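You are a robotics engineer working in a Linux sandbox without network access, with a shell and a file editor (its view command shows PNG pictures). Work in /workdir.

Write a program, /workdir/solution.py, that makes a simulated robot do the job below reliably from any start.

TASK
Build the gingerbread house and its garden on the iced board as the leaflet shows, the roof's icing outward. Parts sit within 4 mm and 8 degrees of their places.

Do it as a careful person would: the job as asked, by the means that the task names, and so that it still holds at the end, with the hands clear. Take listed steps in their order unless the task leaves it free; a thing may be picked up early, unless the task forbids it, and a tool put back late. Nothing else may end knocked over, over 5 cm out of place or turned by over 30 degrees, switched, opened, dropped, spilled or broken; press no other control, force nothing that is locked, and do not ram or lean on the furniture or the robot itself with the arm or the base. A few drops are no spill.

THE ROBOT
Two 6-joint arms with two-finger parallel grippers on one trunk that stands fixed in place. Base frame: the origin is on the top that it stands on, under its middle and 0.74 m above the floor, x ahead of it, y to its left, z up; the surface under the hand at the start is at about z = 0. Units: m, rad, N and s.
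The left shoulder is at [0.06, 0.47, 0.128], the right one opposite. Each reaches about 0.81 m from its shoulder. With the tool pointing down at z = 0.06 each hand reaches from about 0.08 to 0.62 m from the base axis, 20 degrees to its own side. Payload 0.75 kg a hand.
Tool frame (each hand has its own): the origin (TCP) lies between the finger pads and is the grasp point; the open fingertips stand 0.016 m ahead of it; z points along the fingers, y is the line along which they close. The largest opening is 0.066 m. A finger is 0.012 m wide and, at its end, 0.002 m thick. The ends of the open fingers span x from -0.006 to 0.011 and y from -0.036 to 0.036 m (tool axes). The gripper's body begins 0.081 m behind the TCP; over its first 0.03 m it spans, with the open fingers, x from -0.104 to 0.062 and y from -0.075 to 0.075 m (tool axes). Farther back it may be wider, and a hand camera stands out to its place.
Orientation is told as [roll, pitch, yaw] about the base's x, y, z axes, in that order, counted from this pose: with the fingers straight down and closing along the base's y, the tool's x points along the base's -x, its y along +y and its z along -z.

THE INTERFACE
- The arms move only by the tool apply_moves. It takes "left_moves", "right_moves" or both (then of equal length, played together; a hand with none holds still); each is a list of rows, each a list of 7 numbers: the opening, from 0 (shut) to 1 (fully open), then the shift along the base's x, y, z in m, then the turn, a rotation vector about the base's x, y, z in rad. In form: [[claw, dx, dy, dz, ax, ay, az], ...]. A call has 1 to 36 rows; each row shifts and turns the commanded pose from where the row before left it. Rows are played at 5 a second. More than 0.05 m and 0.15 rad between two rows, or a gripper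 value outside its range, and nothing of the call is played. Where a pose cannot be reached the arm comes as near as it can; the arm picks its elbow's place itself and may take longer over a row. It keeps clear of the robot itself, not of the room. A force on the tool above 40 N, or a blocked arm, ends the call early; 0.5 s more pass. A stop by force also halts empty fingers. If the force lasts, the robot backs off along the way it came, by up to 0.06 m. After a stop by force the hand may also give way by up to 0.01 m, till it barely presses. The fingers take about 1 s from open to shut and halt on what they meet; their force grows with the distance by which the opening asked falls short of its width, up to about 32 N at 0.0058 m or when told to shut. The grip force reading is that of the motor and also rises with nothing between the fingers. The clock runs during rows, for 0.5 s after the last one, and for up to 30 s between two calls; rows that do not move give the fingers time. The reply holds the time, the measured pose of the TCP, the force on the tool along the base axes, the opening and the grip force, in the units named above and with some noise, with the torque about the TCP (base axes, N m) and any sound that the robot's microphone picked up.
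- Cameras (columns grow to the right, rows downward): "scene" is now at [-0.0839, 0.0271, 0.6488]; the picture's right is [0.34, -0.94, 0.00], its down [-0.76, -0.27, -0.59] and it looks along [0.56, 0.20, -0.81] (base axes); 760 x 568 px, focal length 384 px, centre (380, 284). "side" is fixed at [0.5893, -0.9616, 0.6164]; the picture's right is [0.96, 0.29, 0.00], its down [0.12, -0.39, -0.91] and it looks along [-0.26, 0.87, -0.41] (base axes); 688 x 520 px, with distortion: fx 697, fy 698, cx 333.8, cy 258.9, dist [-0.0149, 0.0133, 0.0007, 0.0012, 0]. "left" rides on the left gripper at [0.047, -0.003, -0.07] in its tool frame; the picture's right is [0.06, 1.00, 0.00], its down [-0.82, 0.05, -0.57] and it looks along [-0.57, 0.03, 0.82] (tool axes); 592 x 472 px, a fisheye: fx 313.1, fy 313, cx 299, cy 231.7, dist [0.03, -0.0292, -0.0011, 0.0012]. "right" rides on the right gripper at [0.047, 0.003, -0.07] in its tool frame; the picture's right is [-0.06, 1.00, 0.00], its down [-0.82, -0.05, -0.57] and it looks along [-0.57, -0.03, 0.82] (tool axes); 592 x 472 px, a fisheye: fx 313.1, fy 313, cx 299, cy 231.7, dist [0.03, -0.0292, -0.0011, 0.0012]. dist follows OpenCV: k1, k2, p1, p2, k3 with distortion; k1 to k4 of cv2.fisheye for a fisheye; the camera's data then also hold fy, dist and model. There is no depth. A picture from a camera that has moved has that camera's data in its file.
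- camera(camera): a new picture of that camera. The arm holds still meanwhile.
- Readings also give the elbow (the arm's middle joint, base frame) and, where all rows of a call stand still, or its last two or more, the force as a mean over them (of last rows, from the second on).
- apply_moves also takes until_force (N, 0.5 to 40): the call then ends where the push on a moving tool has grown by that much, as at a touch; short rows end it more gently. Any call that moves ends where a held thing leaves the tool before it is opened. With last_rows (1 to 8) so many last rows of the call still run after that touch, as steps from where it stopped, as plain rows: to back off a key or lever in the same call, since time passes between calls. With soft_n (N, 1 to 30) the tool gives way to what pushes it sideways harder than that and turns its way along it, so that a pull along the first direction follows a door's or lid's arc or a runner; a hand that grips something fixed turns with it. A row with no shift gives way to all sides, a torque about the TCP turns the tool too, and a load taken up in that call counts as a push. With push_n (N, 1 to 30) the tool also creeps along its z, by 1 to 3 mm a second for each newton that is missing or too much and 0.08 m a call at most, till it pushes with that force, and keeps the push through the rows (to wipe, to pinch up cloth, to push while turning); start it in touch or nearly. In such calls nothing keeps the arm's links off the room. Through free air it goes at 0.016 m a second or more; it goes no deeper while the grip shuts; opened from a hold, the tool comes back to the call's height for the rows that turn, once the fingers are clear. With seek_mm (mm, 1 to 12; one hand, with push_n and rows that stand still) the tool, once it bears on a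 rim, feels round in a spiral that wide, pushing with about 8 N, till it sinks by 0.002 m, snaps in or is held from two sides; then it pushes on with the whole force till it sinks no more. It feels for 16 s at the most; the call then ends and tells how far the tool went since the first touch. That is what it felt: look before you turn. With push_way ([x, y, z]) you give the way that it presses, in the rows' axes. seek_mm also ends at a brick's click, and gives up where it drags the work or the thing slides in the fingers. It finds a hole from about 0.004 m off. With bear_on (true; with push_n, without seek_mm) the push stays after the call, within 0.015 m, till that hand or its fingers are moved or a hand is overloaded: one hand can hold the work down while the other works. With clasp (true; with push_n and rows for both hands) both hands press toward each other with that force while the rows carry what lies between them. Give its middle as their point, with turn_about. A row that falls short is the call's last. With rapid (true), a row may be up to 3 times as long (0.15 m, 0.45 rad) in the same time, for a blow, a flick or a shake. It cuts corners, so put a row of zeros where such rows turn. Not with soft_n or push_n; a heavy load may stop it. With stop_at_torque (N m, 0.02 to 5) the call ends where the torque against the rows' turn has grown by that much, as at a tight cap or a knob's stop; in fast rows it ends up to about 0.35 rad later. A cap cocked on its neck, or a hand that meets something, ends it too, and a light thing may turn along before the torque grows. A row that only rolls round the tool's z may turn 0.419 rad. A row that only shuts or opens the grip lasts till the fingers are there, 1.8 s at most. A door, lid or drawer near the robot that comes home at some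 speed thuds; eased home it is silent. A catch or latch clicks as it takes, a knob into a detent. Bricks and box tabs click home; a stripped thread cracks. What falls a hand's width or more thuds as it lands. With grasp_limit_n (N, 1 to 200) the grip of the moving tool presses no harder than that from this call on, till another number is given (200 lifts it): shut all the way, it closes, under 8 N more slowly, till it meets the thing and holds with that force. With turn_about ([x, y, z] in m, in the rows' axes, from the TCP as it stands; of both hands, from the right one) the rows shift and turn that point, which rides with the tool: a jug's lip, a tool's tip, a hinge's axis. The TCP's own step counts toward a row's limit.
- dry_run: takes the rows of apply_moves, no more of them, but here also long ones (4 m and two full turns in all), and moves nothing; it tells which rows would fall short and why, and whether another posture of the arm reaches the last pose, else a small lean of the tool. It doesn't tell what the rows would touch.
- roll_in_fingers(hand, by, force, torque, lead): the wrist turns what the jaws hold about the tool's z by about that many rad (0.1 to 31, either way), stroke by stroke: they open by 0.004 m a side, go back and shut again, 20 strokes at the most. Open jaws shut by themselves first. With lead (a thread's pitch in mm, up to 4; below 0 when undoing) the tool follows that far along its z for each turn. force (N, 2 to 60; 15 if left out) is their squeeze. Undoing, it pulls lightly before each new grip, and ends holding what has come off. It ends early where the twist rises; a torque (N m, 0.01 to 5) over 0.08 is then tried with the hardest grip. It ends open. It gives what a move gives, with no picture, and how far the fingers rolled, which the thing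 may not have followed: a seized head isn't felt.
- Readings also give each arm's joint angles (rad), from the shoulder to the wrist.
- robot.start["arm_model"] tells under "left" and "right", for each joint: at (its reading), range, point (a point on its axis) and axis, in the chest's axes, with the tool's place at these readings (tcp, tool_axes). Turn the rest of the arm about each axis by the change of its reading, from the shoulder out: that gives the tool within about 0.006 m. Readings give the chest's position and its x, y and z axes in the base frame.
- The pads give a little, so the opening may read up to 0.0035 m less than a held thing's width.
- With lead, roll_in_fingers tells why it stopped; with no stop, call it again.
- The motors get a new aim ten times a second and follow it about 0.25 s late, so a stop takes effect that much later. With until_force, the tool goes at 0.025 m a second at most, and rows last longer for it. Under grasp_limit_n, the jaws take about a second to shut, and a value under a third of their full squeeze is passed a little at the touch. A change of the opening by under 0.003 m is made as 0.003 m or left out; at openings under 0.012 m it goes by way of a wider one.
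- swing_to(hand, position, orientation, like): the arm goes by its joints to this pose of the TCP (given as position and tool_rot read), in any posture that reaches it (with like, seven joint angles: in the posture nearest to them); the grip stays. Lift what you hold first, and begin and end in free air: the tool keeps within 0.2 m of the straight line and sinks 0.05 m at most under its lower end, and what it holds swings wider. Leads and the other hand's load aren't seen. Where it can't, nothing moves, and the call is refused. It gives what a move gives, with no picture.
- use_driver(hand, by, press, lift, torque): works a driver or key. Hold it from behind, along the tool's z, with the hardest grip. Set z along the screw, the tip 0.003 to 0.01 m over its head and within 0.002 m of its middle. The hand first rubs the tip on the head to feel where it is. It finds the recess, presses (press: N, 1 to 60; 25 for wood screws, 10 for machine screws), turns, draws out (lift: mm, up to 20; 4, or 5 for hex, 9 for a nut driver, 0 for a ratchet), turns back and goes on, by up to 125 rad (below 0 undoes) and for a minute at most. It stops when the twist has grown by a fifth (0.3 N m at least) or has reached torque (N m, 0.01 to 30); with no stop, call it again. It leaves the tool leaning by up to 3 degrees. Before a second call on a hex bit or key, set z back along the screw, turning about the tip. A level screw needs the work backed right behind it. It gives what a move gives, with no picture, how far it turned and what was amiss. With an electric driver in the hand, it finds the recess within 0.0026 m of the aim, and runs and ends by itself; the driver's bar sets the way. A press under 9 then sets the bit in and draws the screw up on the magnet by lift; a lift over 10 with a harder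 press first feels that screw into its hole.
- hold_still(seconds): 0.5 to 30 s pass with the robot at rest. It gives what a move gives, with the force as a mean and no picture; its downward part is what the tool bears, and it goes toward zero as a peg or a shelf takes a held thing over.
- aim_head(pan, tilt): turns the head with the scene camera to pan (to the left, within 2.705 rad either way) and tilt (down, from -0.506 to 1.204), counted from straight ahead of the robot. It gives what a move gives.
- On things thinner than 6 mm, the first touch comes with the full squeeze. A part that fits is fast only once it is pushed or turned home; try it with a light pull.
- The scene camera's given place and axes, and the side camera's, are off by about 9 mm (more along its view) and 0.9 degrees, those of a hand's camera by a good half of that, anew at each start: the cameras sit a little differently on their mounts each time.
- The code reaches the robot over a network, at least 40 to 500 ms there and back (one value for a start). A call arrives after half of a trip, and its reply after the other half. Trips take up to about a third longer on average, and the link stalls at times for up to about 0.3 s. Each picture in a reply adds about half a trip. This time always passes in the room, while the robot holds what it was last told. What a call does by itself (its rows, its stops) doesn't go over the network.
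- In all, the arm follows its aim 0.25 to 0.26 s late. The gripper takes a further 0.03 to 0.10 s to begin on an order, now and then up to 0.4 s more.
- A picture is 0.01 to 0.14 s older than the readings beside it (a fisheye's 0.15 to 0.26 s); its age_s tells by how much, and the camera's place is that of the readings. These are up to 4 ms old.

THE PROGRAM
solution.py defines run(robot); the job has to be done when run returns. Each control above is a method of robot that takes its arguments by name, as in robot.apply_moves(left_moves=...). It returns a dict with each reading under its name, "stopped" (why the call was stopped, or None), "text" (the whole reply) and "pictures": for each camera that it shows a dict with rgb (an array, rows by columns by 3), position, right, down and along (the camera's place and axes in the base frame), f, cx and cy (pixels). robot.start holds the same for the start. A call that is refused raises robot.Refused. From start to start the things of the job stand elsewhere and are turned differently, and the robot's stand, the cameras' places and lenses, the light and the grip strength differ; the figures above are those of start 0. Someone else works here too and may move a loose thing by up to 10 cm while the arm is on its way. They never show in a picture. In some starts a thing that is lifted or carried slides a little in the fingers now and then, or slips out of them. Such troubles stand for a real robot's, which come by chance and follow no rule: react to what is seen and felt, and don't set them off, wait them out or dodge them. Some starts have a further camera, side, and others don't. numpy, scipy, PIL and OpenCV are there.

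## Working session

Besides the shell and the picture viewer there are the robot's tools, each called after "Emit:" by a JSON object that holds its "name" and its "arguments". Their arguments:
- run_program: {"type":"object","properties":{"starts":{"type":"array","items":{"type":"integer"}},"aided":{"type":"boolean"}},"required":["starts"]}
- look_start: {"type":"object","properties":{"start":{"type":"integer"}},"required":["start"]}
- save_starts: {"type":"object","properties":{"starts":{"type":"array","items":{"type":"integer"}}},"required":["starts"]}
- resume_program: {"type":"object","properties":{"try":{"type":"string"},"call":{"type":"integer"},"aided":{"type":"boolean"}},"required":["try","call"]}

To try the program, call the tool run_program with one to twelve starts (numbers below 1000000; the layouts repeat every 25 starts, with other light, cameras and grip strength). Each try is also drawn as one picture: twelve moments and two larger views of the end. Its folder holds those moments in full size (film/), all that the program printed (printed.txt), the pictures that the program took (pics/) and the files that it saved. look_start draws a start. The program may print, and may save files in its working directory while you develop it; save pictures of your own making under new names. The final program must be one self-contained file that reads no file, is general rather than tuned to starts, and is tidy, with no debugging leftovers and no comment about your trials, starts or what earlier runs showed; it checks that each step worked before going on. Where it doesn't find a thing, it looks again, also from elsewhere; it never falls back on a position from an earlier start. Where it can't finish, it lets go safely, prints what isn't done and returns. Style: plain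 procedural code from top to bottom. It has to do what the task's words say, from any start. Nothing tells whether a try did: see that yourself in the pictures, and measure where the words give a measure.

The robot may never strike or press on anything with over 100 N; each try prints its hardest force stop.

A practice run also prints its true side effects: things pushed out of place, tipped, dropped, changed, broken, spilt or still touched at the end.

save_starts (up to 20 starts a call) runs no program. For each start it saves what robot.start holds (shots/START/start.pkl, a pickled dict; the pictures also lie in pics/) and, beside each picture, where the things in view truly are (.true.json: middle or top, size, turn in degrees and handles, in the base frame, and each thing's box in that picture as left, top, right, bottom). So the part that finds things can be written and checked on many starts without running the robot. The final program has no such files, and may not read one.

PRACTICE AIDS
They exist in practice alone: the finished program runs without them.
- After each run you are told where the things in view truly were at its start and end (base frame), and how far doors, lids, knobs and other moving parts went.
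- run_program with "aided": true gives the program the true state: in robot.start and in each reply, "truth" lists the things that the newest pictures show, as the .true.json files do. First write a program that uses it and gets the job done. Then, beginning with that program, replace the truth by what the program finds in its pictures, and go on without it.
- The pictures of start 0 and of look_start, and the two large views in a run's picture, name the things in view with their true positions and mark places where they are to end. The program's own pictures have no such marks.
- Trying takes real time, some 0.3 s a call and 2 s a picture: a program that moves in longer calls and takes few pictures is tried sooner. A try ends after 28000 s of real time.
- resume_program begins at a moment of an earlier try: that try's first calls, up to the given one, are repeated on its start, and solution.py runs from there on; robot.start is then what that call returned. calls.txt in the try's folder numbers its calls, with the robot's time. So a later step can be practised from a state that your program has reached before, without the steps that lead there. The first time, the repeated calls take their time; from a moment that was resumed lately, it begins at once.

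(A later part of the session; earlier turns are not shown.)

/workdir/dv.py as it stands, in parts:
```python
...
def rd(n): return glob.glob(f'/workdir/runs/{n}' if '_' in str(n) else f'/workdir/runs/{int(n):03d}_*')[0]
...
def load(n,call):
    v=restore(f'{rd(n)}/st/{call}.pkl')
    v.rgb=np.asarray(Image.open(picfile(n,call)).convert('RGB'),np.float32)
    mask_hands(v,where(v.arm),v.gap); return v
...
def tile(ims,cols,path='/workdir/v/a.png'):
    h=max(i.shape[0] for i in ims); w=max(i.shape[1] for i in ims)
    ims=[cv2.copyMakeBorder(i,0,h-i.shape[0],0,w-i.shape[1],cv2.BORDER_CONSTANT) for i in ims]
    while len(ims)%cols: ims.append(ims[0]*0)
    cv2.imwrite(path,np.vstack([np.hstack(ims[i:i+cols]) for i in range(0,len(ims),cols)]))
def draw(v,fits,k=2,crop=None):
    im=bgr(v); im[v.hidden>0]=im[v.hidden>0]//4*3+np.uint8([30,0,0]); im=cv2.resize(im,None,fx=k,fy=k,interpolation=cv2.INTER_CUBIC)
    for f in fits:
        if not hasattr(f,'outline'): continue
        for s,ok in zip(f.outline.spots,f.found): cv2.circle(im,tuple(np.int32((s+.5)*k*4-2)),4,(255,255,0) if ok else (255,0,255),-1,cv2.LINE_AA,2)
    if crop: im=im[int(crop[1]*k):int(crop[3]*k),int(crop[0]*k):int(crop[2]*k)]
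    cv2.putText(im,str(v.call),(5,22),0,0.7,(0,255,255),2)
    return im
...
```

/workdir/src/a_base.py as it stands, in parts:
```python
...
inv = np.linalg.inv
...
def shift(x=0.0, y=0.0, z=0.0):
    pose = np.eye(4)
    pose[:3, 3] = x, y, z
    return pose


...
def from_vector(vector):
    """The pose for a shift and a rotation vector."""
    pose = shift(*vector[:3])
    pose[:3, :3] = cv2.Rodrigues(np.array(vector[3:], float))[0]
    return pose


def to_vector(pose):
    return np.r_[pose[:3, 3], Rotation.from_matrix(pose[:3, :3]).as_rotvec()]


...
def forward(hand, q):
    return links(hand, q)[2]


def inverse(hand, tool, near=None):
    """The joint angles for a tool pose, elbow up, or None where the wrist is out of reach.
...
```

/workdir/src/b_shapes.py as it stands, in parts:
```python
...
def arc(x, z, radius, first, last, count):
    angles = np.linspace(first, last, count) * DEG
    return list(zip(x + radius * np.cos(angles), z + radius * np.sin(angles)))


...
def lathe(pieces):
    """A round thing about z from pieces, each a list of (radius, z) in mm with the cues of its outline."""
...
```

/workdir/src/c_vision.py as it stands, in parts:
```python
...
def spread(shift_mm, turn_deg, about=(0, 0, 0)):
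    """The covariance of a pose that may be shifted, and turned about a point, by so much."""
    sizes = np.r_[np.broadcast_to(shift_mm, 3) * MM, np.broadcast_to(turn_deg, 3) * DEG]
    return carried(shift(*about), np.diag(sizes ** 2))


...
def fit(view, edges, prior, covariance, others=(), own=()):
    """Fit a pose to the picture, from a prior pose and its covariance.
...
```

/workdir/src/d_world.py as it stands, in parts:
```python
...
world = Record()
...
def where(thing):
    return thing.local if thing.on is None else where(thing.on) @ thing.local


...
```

View /workdir/v/a.png

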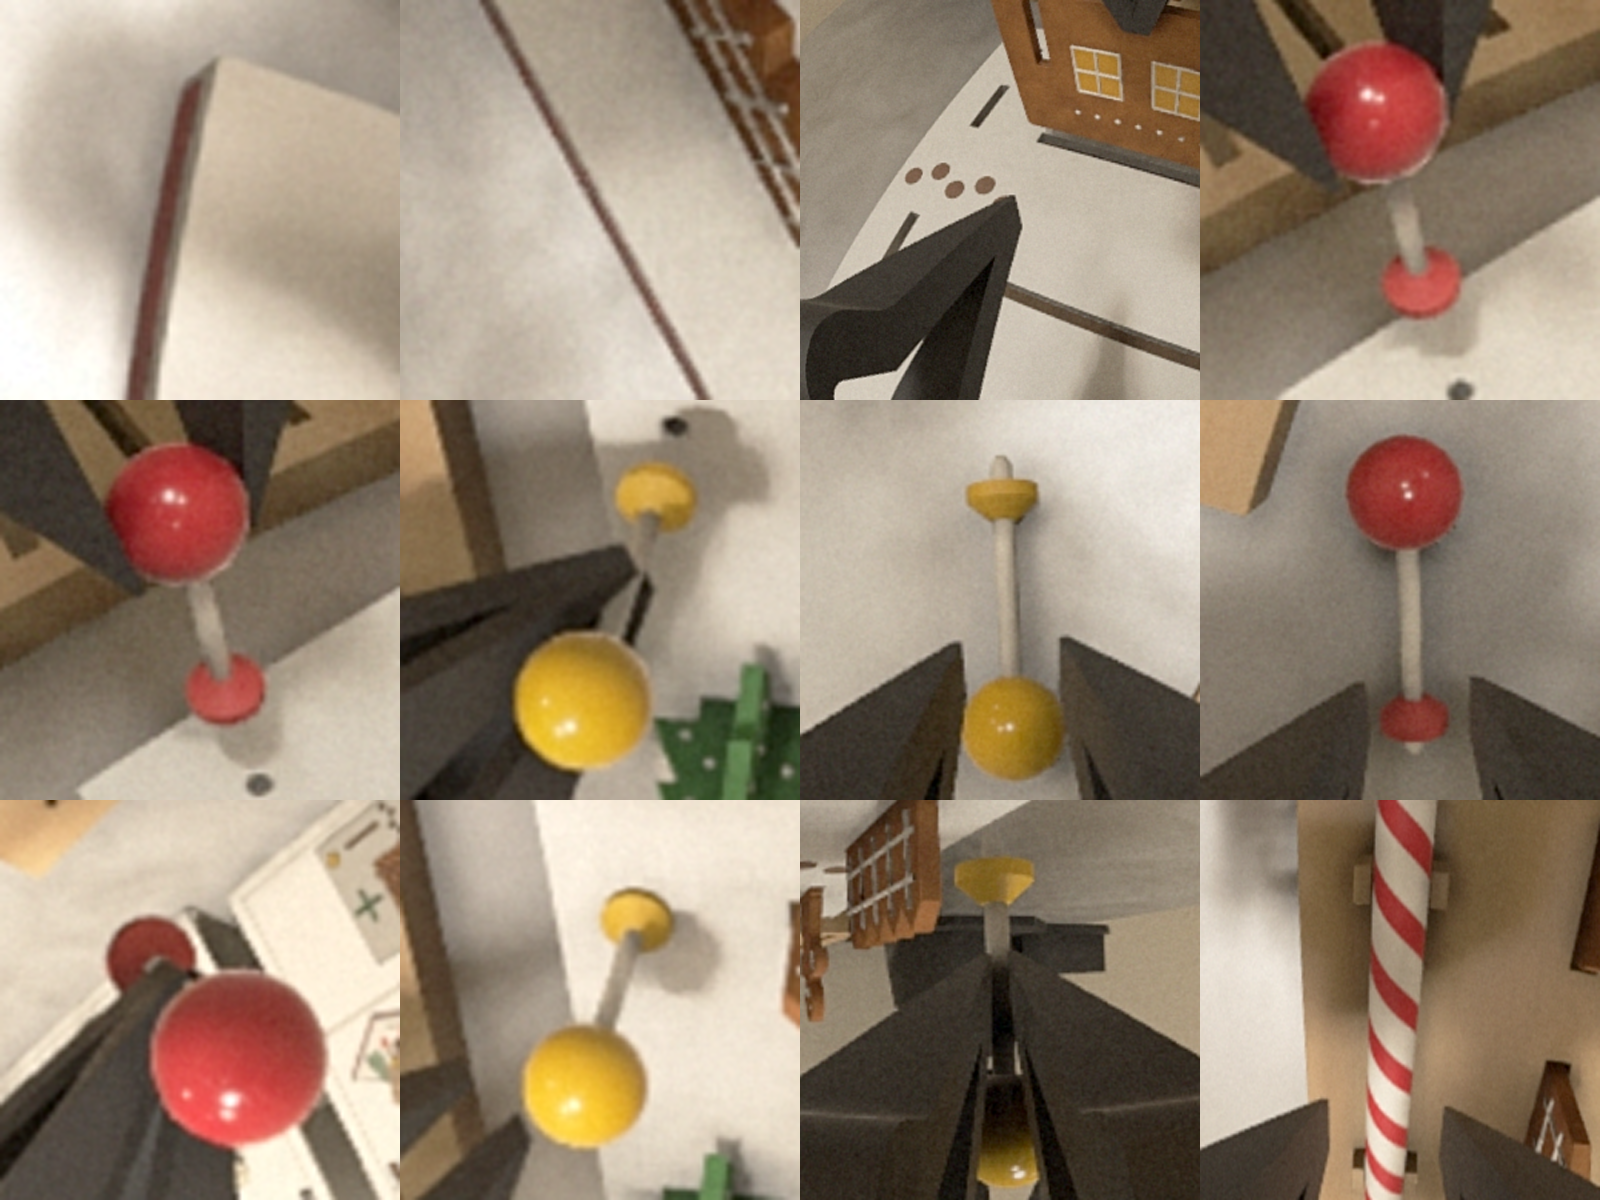

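```bash
cd /workdir; cat > t3.py <<'E'
from dv import *
from scipy.optimize import minimize
def lol(p,c):
    z0,z1,z2,R,r,rb=p
    return lathe([([(0,0),(2,0),(2,8)],[]),([(2,z0),(R,z0),(R,z1),(r,z2),(2,z2)],[c]),([(2,15),(2,46)],[]),(arc(0,57,rb,-80,90,13),[c])])
V=[]
for c,k in ((501,-2),(505,-2),(513,-2),(545,-1),(550,-1),(588,-1),(601,-1),(541,-2),(512,-2),(540,-2),(557,-1),(560,-1),(575,-1),(591,-1)):
    try: v=load(14,c)
    except Exception as e: print(c,'x'); continue
    p=world.parts[k]; r=max((fit(v,p.shape.edges,where(p),spread((2,2,2),(4,4,.01),(0,0,.04))) for _ in range(3)),key=lambda r:r.count); V.append([v,p.shape.cue,r.pose]); print(c,r.count,round(r.share,2),round(r.swell,2))
def score(p,keep=False):
    S={c:lol(p,c) for c in ('red','yellow')}; t=0; fs=[]
    for x in V:
        r=fit(x[0],S[x[1]].edges,x[2],spread(.7,(1,1,.01),(0,0,.04)))
        t+=np.mean(r.found*np.exp(-r.misfit**2/.5)); fs.append(r)
        if keep: x[2]=r.pose
    return fs if keep else t/len(V)
p=np.array([8,11,15,7,4.5,11.]); best=score(p); print(best)
for step in (1,.5,.5,.25):
    for j in range(5):
        for s in (step,-step):
            while True:
                q=p.copy(); q[j]+=s; x=score(q)
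                if x>best+.002: p,best=q,x
                else: break
    fs=score(p,True); best=score(p); print(p.round(2).tolist(),best,[round(f.share,2) for f in fs])
ims=[]
for x,f in list(zip(V,fs))[:8]:
    m=f.outline.spots; r=np.ptp(m,axis=0).max()/2+8; m=np.clip((m.min(0)+m.max(0))/2,r,(592-r,472-r)); ims.append(draw(x[0],[f],350/2/r,(m[0]-r,m[1]-r,m[0]+r,m[1]+r)))
tile(ims,4)
E
python3 t3.py
```

```text
501 44 0.83 -0.48
505 36 0.62 -0.33
513 22 0.59 -0.03
545 47 0.76 -0.28
550 56 0.76 -0.02
588 31 0.72 0.27
601 37 0.82 0.51
541 51 0.81 -0.06
512 33 0.8 0.29
540 39 0.72 -0.06
557 25 0.83 0.16
560 27 1.0 -0.16
575 25 0.57 0.06
591 26 0.63 0.03
0.6487046066394135
[8.0, 12.0, 14.0, 7.0, 4.5, 11.0] 0.6893502548699812 [np.float64(0.78), np.float64(0.61), np.float64(0.76), np.float64(0.87), np.float64(0.81), np.float64(0.74), np.float64(0.89), np.float64(0.9), np.float64(0.85), np.float64(0.85), np.float64(0.84), np.float64(1.0), np.float64(0.59), np.float64(0.56)]
[8.0, 11.5, 14.0, 7.5, 4.5, 11.0] 0.721262544575013 [np.float64(0.76), np.float64(0.61), np.float64(0.81), np.float64(0.84), np.float64(0.78), np.float64(0.87), np.float64(0.88), np.float64(0.97), np.float64(0.84), np.float64(0.82), np.float64(0.83), np.float64(1.0), np.float64(0.76), np.float64(0.68)]
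[8.0, 11.0, 14.0, 7.5, 4.0, 11.0] 0.7428716162794154 [np.float64(0.81), np.float64(0.59), np.float64(0.89), np.float64(0.88), np.float64(0.84), np.float64(0.87), np.float64(0.9), np.float64(0.93), np.float64(0.84), np.float64(0.9), np.float64(0.9), np.float64(1.0), np.float64(0.71), np.float64(0.68)]
[8.0, 11.0, 14.0, 7.5, 4.0, 11.0] 0.7489023633586328 [np.float64(0.8), np.float64(0.65), np.float64(0.89), np.float64(0.89), np.float64(0.84), np.float64(0.87), np.float64(0.9), np.float64(0.93), np.float64(0.84), np.float64(0.9), np.float64(0.9), np.float64(1.0), np.float64(0.7), np.float64(0.68)]
```

View /workdir/v/a.png

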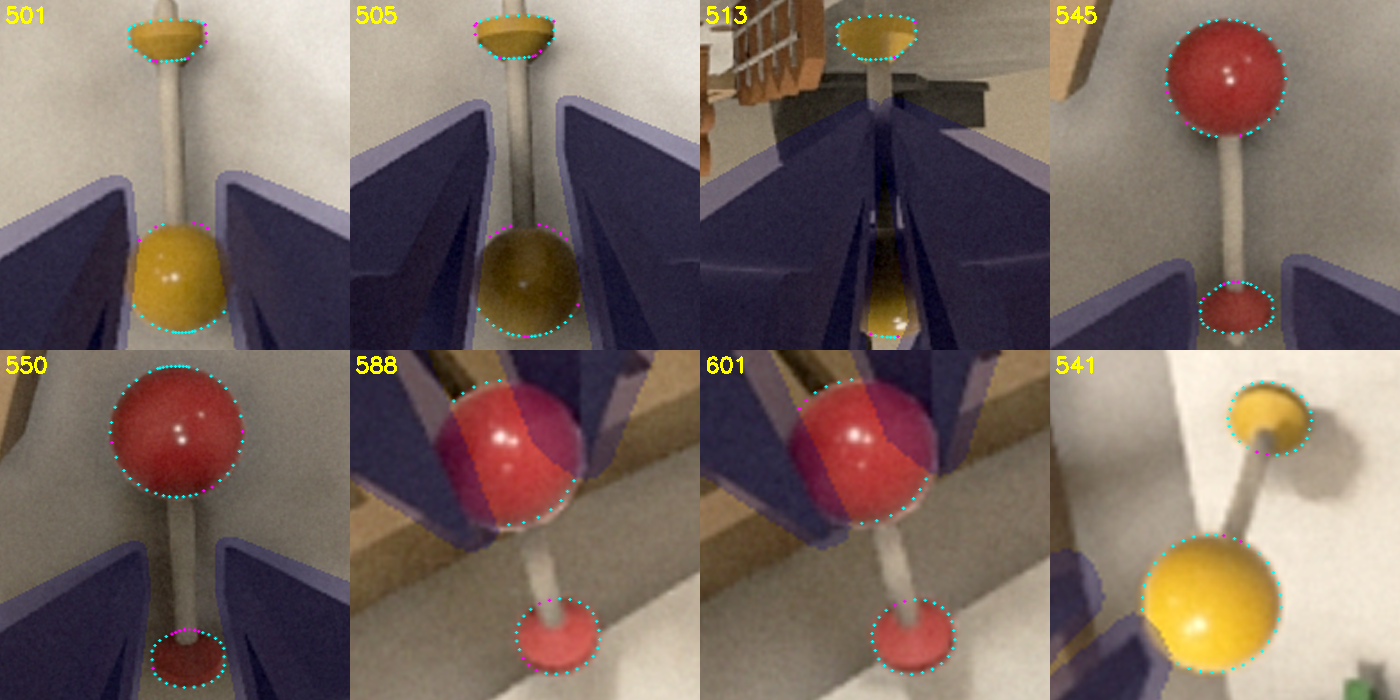

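```bash
cd /workdir; cat > t4.py <<'E'
from dv import *
M=pickle.load(open(rd(sys.argv[1])+'/moves.pkl','rb'))
print('rows',sum(m[2] for m in M),'moves',len(M))
im=np.full((600,1500,3),255,np.uint8)
for hi,h in enumerate(('left','right')):
    X=[m for m in M if m[1]==h]; A=np.array([m[4] for m in X]); Q=np.array([m[5] for m in X]); L=(A-Q)*1000; t=np.array([m[0] for m in X])
    for j in range(6):
        o=(j%3*500,hi*300+j//3*150)
        for x,y in zip(t,L[:,j]): cv2.circle(im,(int(o[0]+x*.78),int(o[1]+75-np.clip(y,-120,120)*.6)),1,(0,0,0),-1)
        for x,y in zip(t,Q[:,5]): cv2.circle(im,(int(o[0]+x*.78),int(o[1]+75-y*20)),0,(0,0,255),-1)
        cv2.line(im,(o[0],o[1]+75),(o[0]+480,o[1]+75),(200,200,200)); cv2.putText(im,f'{h} {j}',(o[0],o[1]+12),0,.5,(255,0,0))
cv2.imwrite('v/a.png',im)
E
python3 t4.py 14
```

```text
rows 3717 moves 444
```

View /workdir/v/a.png

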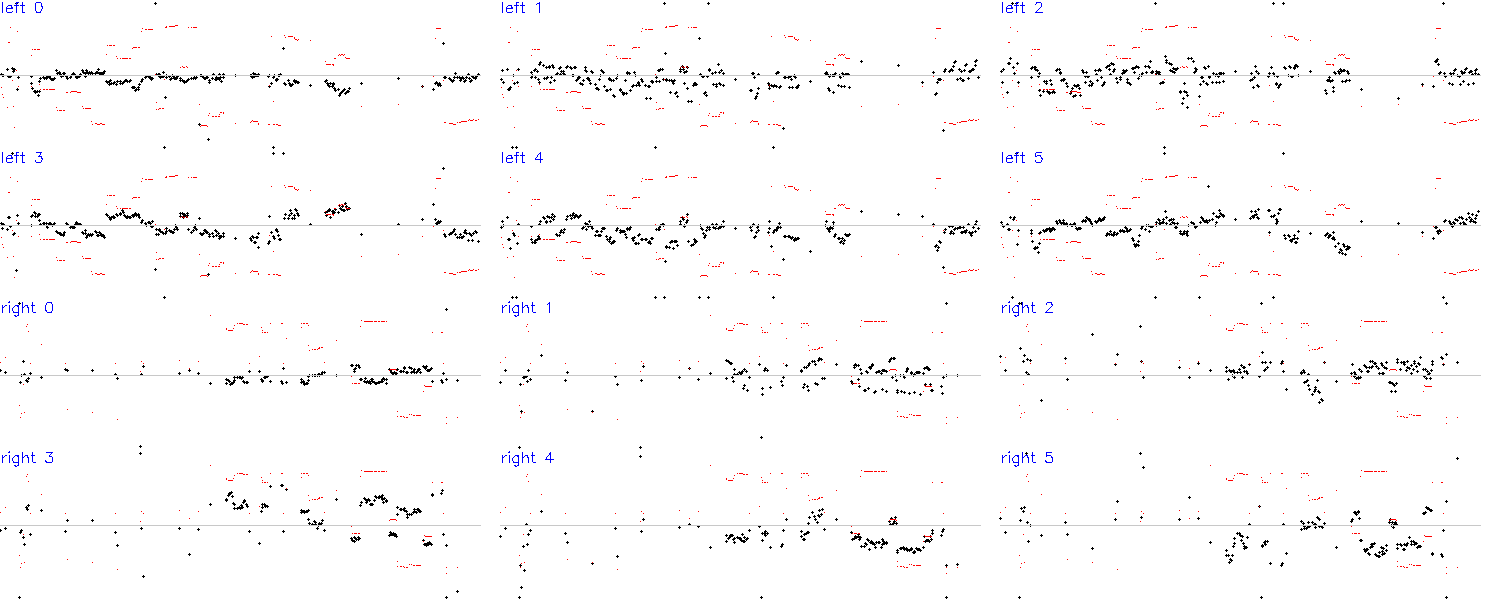

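```bash
cd /workdir; cat > t5.py <<'E'
from dv import *
M=pickle.load(open(rd(sys.argv[1])+'/moves.pkl','rb'))
def d(a,b): return np.r_[a[:3,3]-b[:3,3],to_vector(a@inv(b))[3:]]*1000
for h in ('left',):
    X=[m for m in M if m[1]==h]; k=0
    for a,b in zip(X,X[1:]):
        ea,eb=d(forward(h,a[4]),forward(h,a[5])),d(forward(h,b[4]),forward(h,b[5]))
        if b[2]>9 and k<28: k+=1; print(b[0],b[2],'move',d(forward(h,b[4]),forward(h,a[4])).round(),'derr',(eb-ea).round(),'dq',((b[4]-b[5]-a[4]+a[5])*1000).round())
E
python3 t5.py 14 | sed -E 's/ +/ /g; s/\. / /g; s/\.\]/]/g'
```

```text
9 17 move [-189 -386 -4 270 -390 -704] derr [ 6 -1 2 -9 13 8] dq [ 11 22 -37 -9 14 5]
11 36 move [ 52 218 -7 -1073 -1049 2711] derr [ -2 3 -2 -15 -29 -22] dq [-13 -34 48 20 -37 -9]
14 18 move [ 264 38 -24 -1019 758 130] derr [-0 -6 0 10 -9 18] dq [ -0 3 8 -15 -15 19]
16 36 move [ -241 116 3 159 -1147 -1984] derr [ -83 41 -50 -216 254 1264] dq [ 14 -410 427 122 -171 -1312]
17 19 move [ 0 0 0 -0 -0 0] derr [ 82 -39 45 217 -227 -1271] dq [ -4 430 -443 -135 195 1309]
19 26 move [ -31 -281 1 51 -61 -177] derr [ -0 1 7 -13 6 -7] dq [ 2 -12 -9 0 -3 4]
21 36 move [ 32 316 11 -949 408 2476] derr [ -37 110 -135 664 -179 -1324] dq [ 425 -351 662 -60 -303 1864]
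22 28 move [ 0 0 0 -0 0 0] derr [ 38 -112 128 -638 151 1338] dq [ -458 352 -647 91 290 -1909]
24 29 move [ 44 -156 26 -504 316 2193] derr [ 1 -1 3 -0 23 -3] dq [ 20 22 -31 -14 31 23]
41 12 move [ -69 97 -111 65 -76 -1366] derr [ 1 1 -2 5 -22 -9] dq [-12 -10 14 14 -22 -5]
51 19 move [ 141 -198 -44 -95 73 1441] derr [ 1 -4 -1 -2 26 -1] dq [ 17 29 -28 -10 23 17]
73 13 move [ -88 208 3 -26 30 1251] derr [ -2 4 -14 1 15 3] dq [ 12 9 37 -14 -31 13]
85 25 move [ 110 -320 -47 40 -40 -1475] derr [-2 1 -5 24 14 -8] dq [-5 13 -7 15 17 1]
106 14 move [ 20 277 41 -31 12 1266] derr [ -5 4 -14 8 10 -2] dq [ 6 -2 41 -13 -23 11]
117 11 move [ -28 -218 -1 -18 43 74] derr [ 1 -2 -5 -2 25 5] dq [ 2 19 -6 -2 -1 -4]
130 10 move [ -1 -0 -34 -3 3 5] derr [ 0 -2 0 -1 4 3] dq [ -1 7 -11 -4 6 -1]
137 32 move [ 96 224 -12 154 -239 -2840] derr [ -1 3 -6 49 -26 7] dq [-17 -6 24 38 -12 -29]
149 14 move [ 4 -225 -0 -30 38 68] derr [-0 -2 -6 -0 28 2] dq [ -3 30 -16 5 18 -2]
170 16 move [-82 242 -41 45 -16 -80] derr [ -0 0 -15 25 8 -0] dq [-11 7 25 3 -17 -15]
182 16 move [ 64 -202 3 311 193 -1306] derr [ -1 -4 -2 -21 12 -9] dq [ 6 10 1 -10 -8 12]
194 20 move [ 0 -33 -8 5 14 -3] derr [ 1 -4 -7 10 16 -0] dq [ -2 28 -18 -5 8 -0]
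199 36 move [ -9 260 -62 -37 196 -1994] derr [ -47 95 -57 -123 -52 1653] dq [ 238 -272 506 -79 -301 -1408]
200 19 move [ 0 0 0 -0 -0 -0] derr [ 45 -93 54 133 67 -1643] dq [-231 273 -503 66 316 1411]
211 36 move [ 36 -271 36 -398 384 1699] derr [ 100 -269 -60 168 -683 -2887] dq [-428 597 -365 -205 -492 2599]
212 36 move [ 0 0 0 -0 0 0] derr [-108 251 31 -156 705 2847] dq [ 387 -555 407 204 431 -2585]
225 21 move [ 1 33 2 -10 -19 7] derr [ -0 3 8 -6 -16 7] dq [ 0 -21 4 7 -0 -7]
231 21 move [-151 -260 -84 9 634 1357] derr [ 1 -3 -8 25 24 2] dq [ -4 41 -41 22 35 -16]
242 21 move [ 149 261 80 63 -124 -1492] derr [ -5 4 3 -19 -6 -9] dq [ 2 -58 82 -27 -45 16]
```

```bash
cd /workdir; cat > t6.py <<'E'
from dv import *
from scipy.optimize import least_squares
M=pickle.load(open(rd(sys.argv[1])+'/moves.pkl','rb'))
im=np.full((600,1500,3),255,np.uint8)
for hi,h in enumerate(('left','right')):
    X=[m for m in M if m[1]==h and abs(m[4]-m[5]).max()<.1]; Q=np.array([m[5] for m in X]); t=np.array([m[0] for m in X]); P=[forward(h,m[4]) for m in X]
    def L(p): return np.array([inverse(h,shift(*p[:3])@a@from_vector(np.r_[0,0,0,p[3:]]),q)-q for a,q in zip(P,Q)])*1000
    r=least_squares(lambda p:(L(p)-L(p).mean(0)*(0,1,1,0,0,0)).ravel(),np.zeros(6),loss='soft_l1',f_scale=5,diff_step=None,x_scale=1e-3); l=L(r.x); print(h,r.x*1000,L(0*r.x).std(0),l.std(0),l.mean(0))
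    for j in range(6):
        o=(j%3*500,hi*300+j//3*150)
        for x,y in zip(t,l[:,j]): cv2.circle(im,(int(o[0]+x*.78),int(o[1]+75-np.clip(y,-70,70)*1)),1,(0,0,0),-1)
        cv2.line(im,(o[0],o[1]+75),(o[0]+480,o[1]+75),(200,200,200)); cv2.putText(im,f'{h} {j}',(o[0],o[1]+12),0,.5,(255,0,0))
cv2.imwrite('v/a.png',im)
E
python3 t6.py 14
```

```text
left [ 1.6  2.6  3.3 11.2 -8.8 -1.8] [ 8.9 14.4 14.9 15.8 14.3 15.8] [ 5.5 12.5  9.3  4.9  5.9  5.6] [ -0.3 -11.1  -7.4  -0.2  -1.   -0.1]
right [ -0.4  -0.7  10.9 -22.6 -13.6   1.2] [ 9.3 16.9 17.5 28.7 18.7 27.9] [ 3.5 13.1  8.1  4.4  5.1  5.2] [ -0.2 -16.   -7.3  -0.1   0.6   0.2]
```

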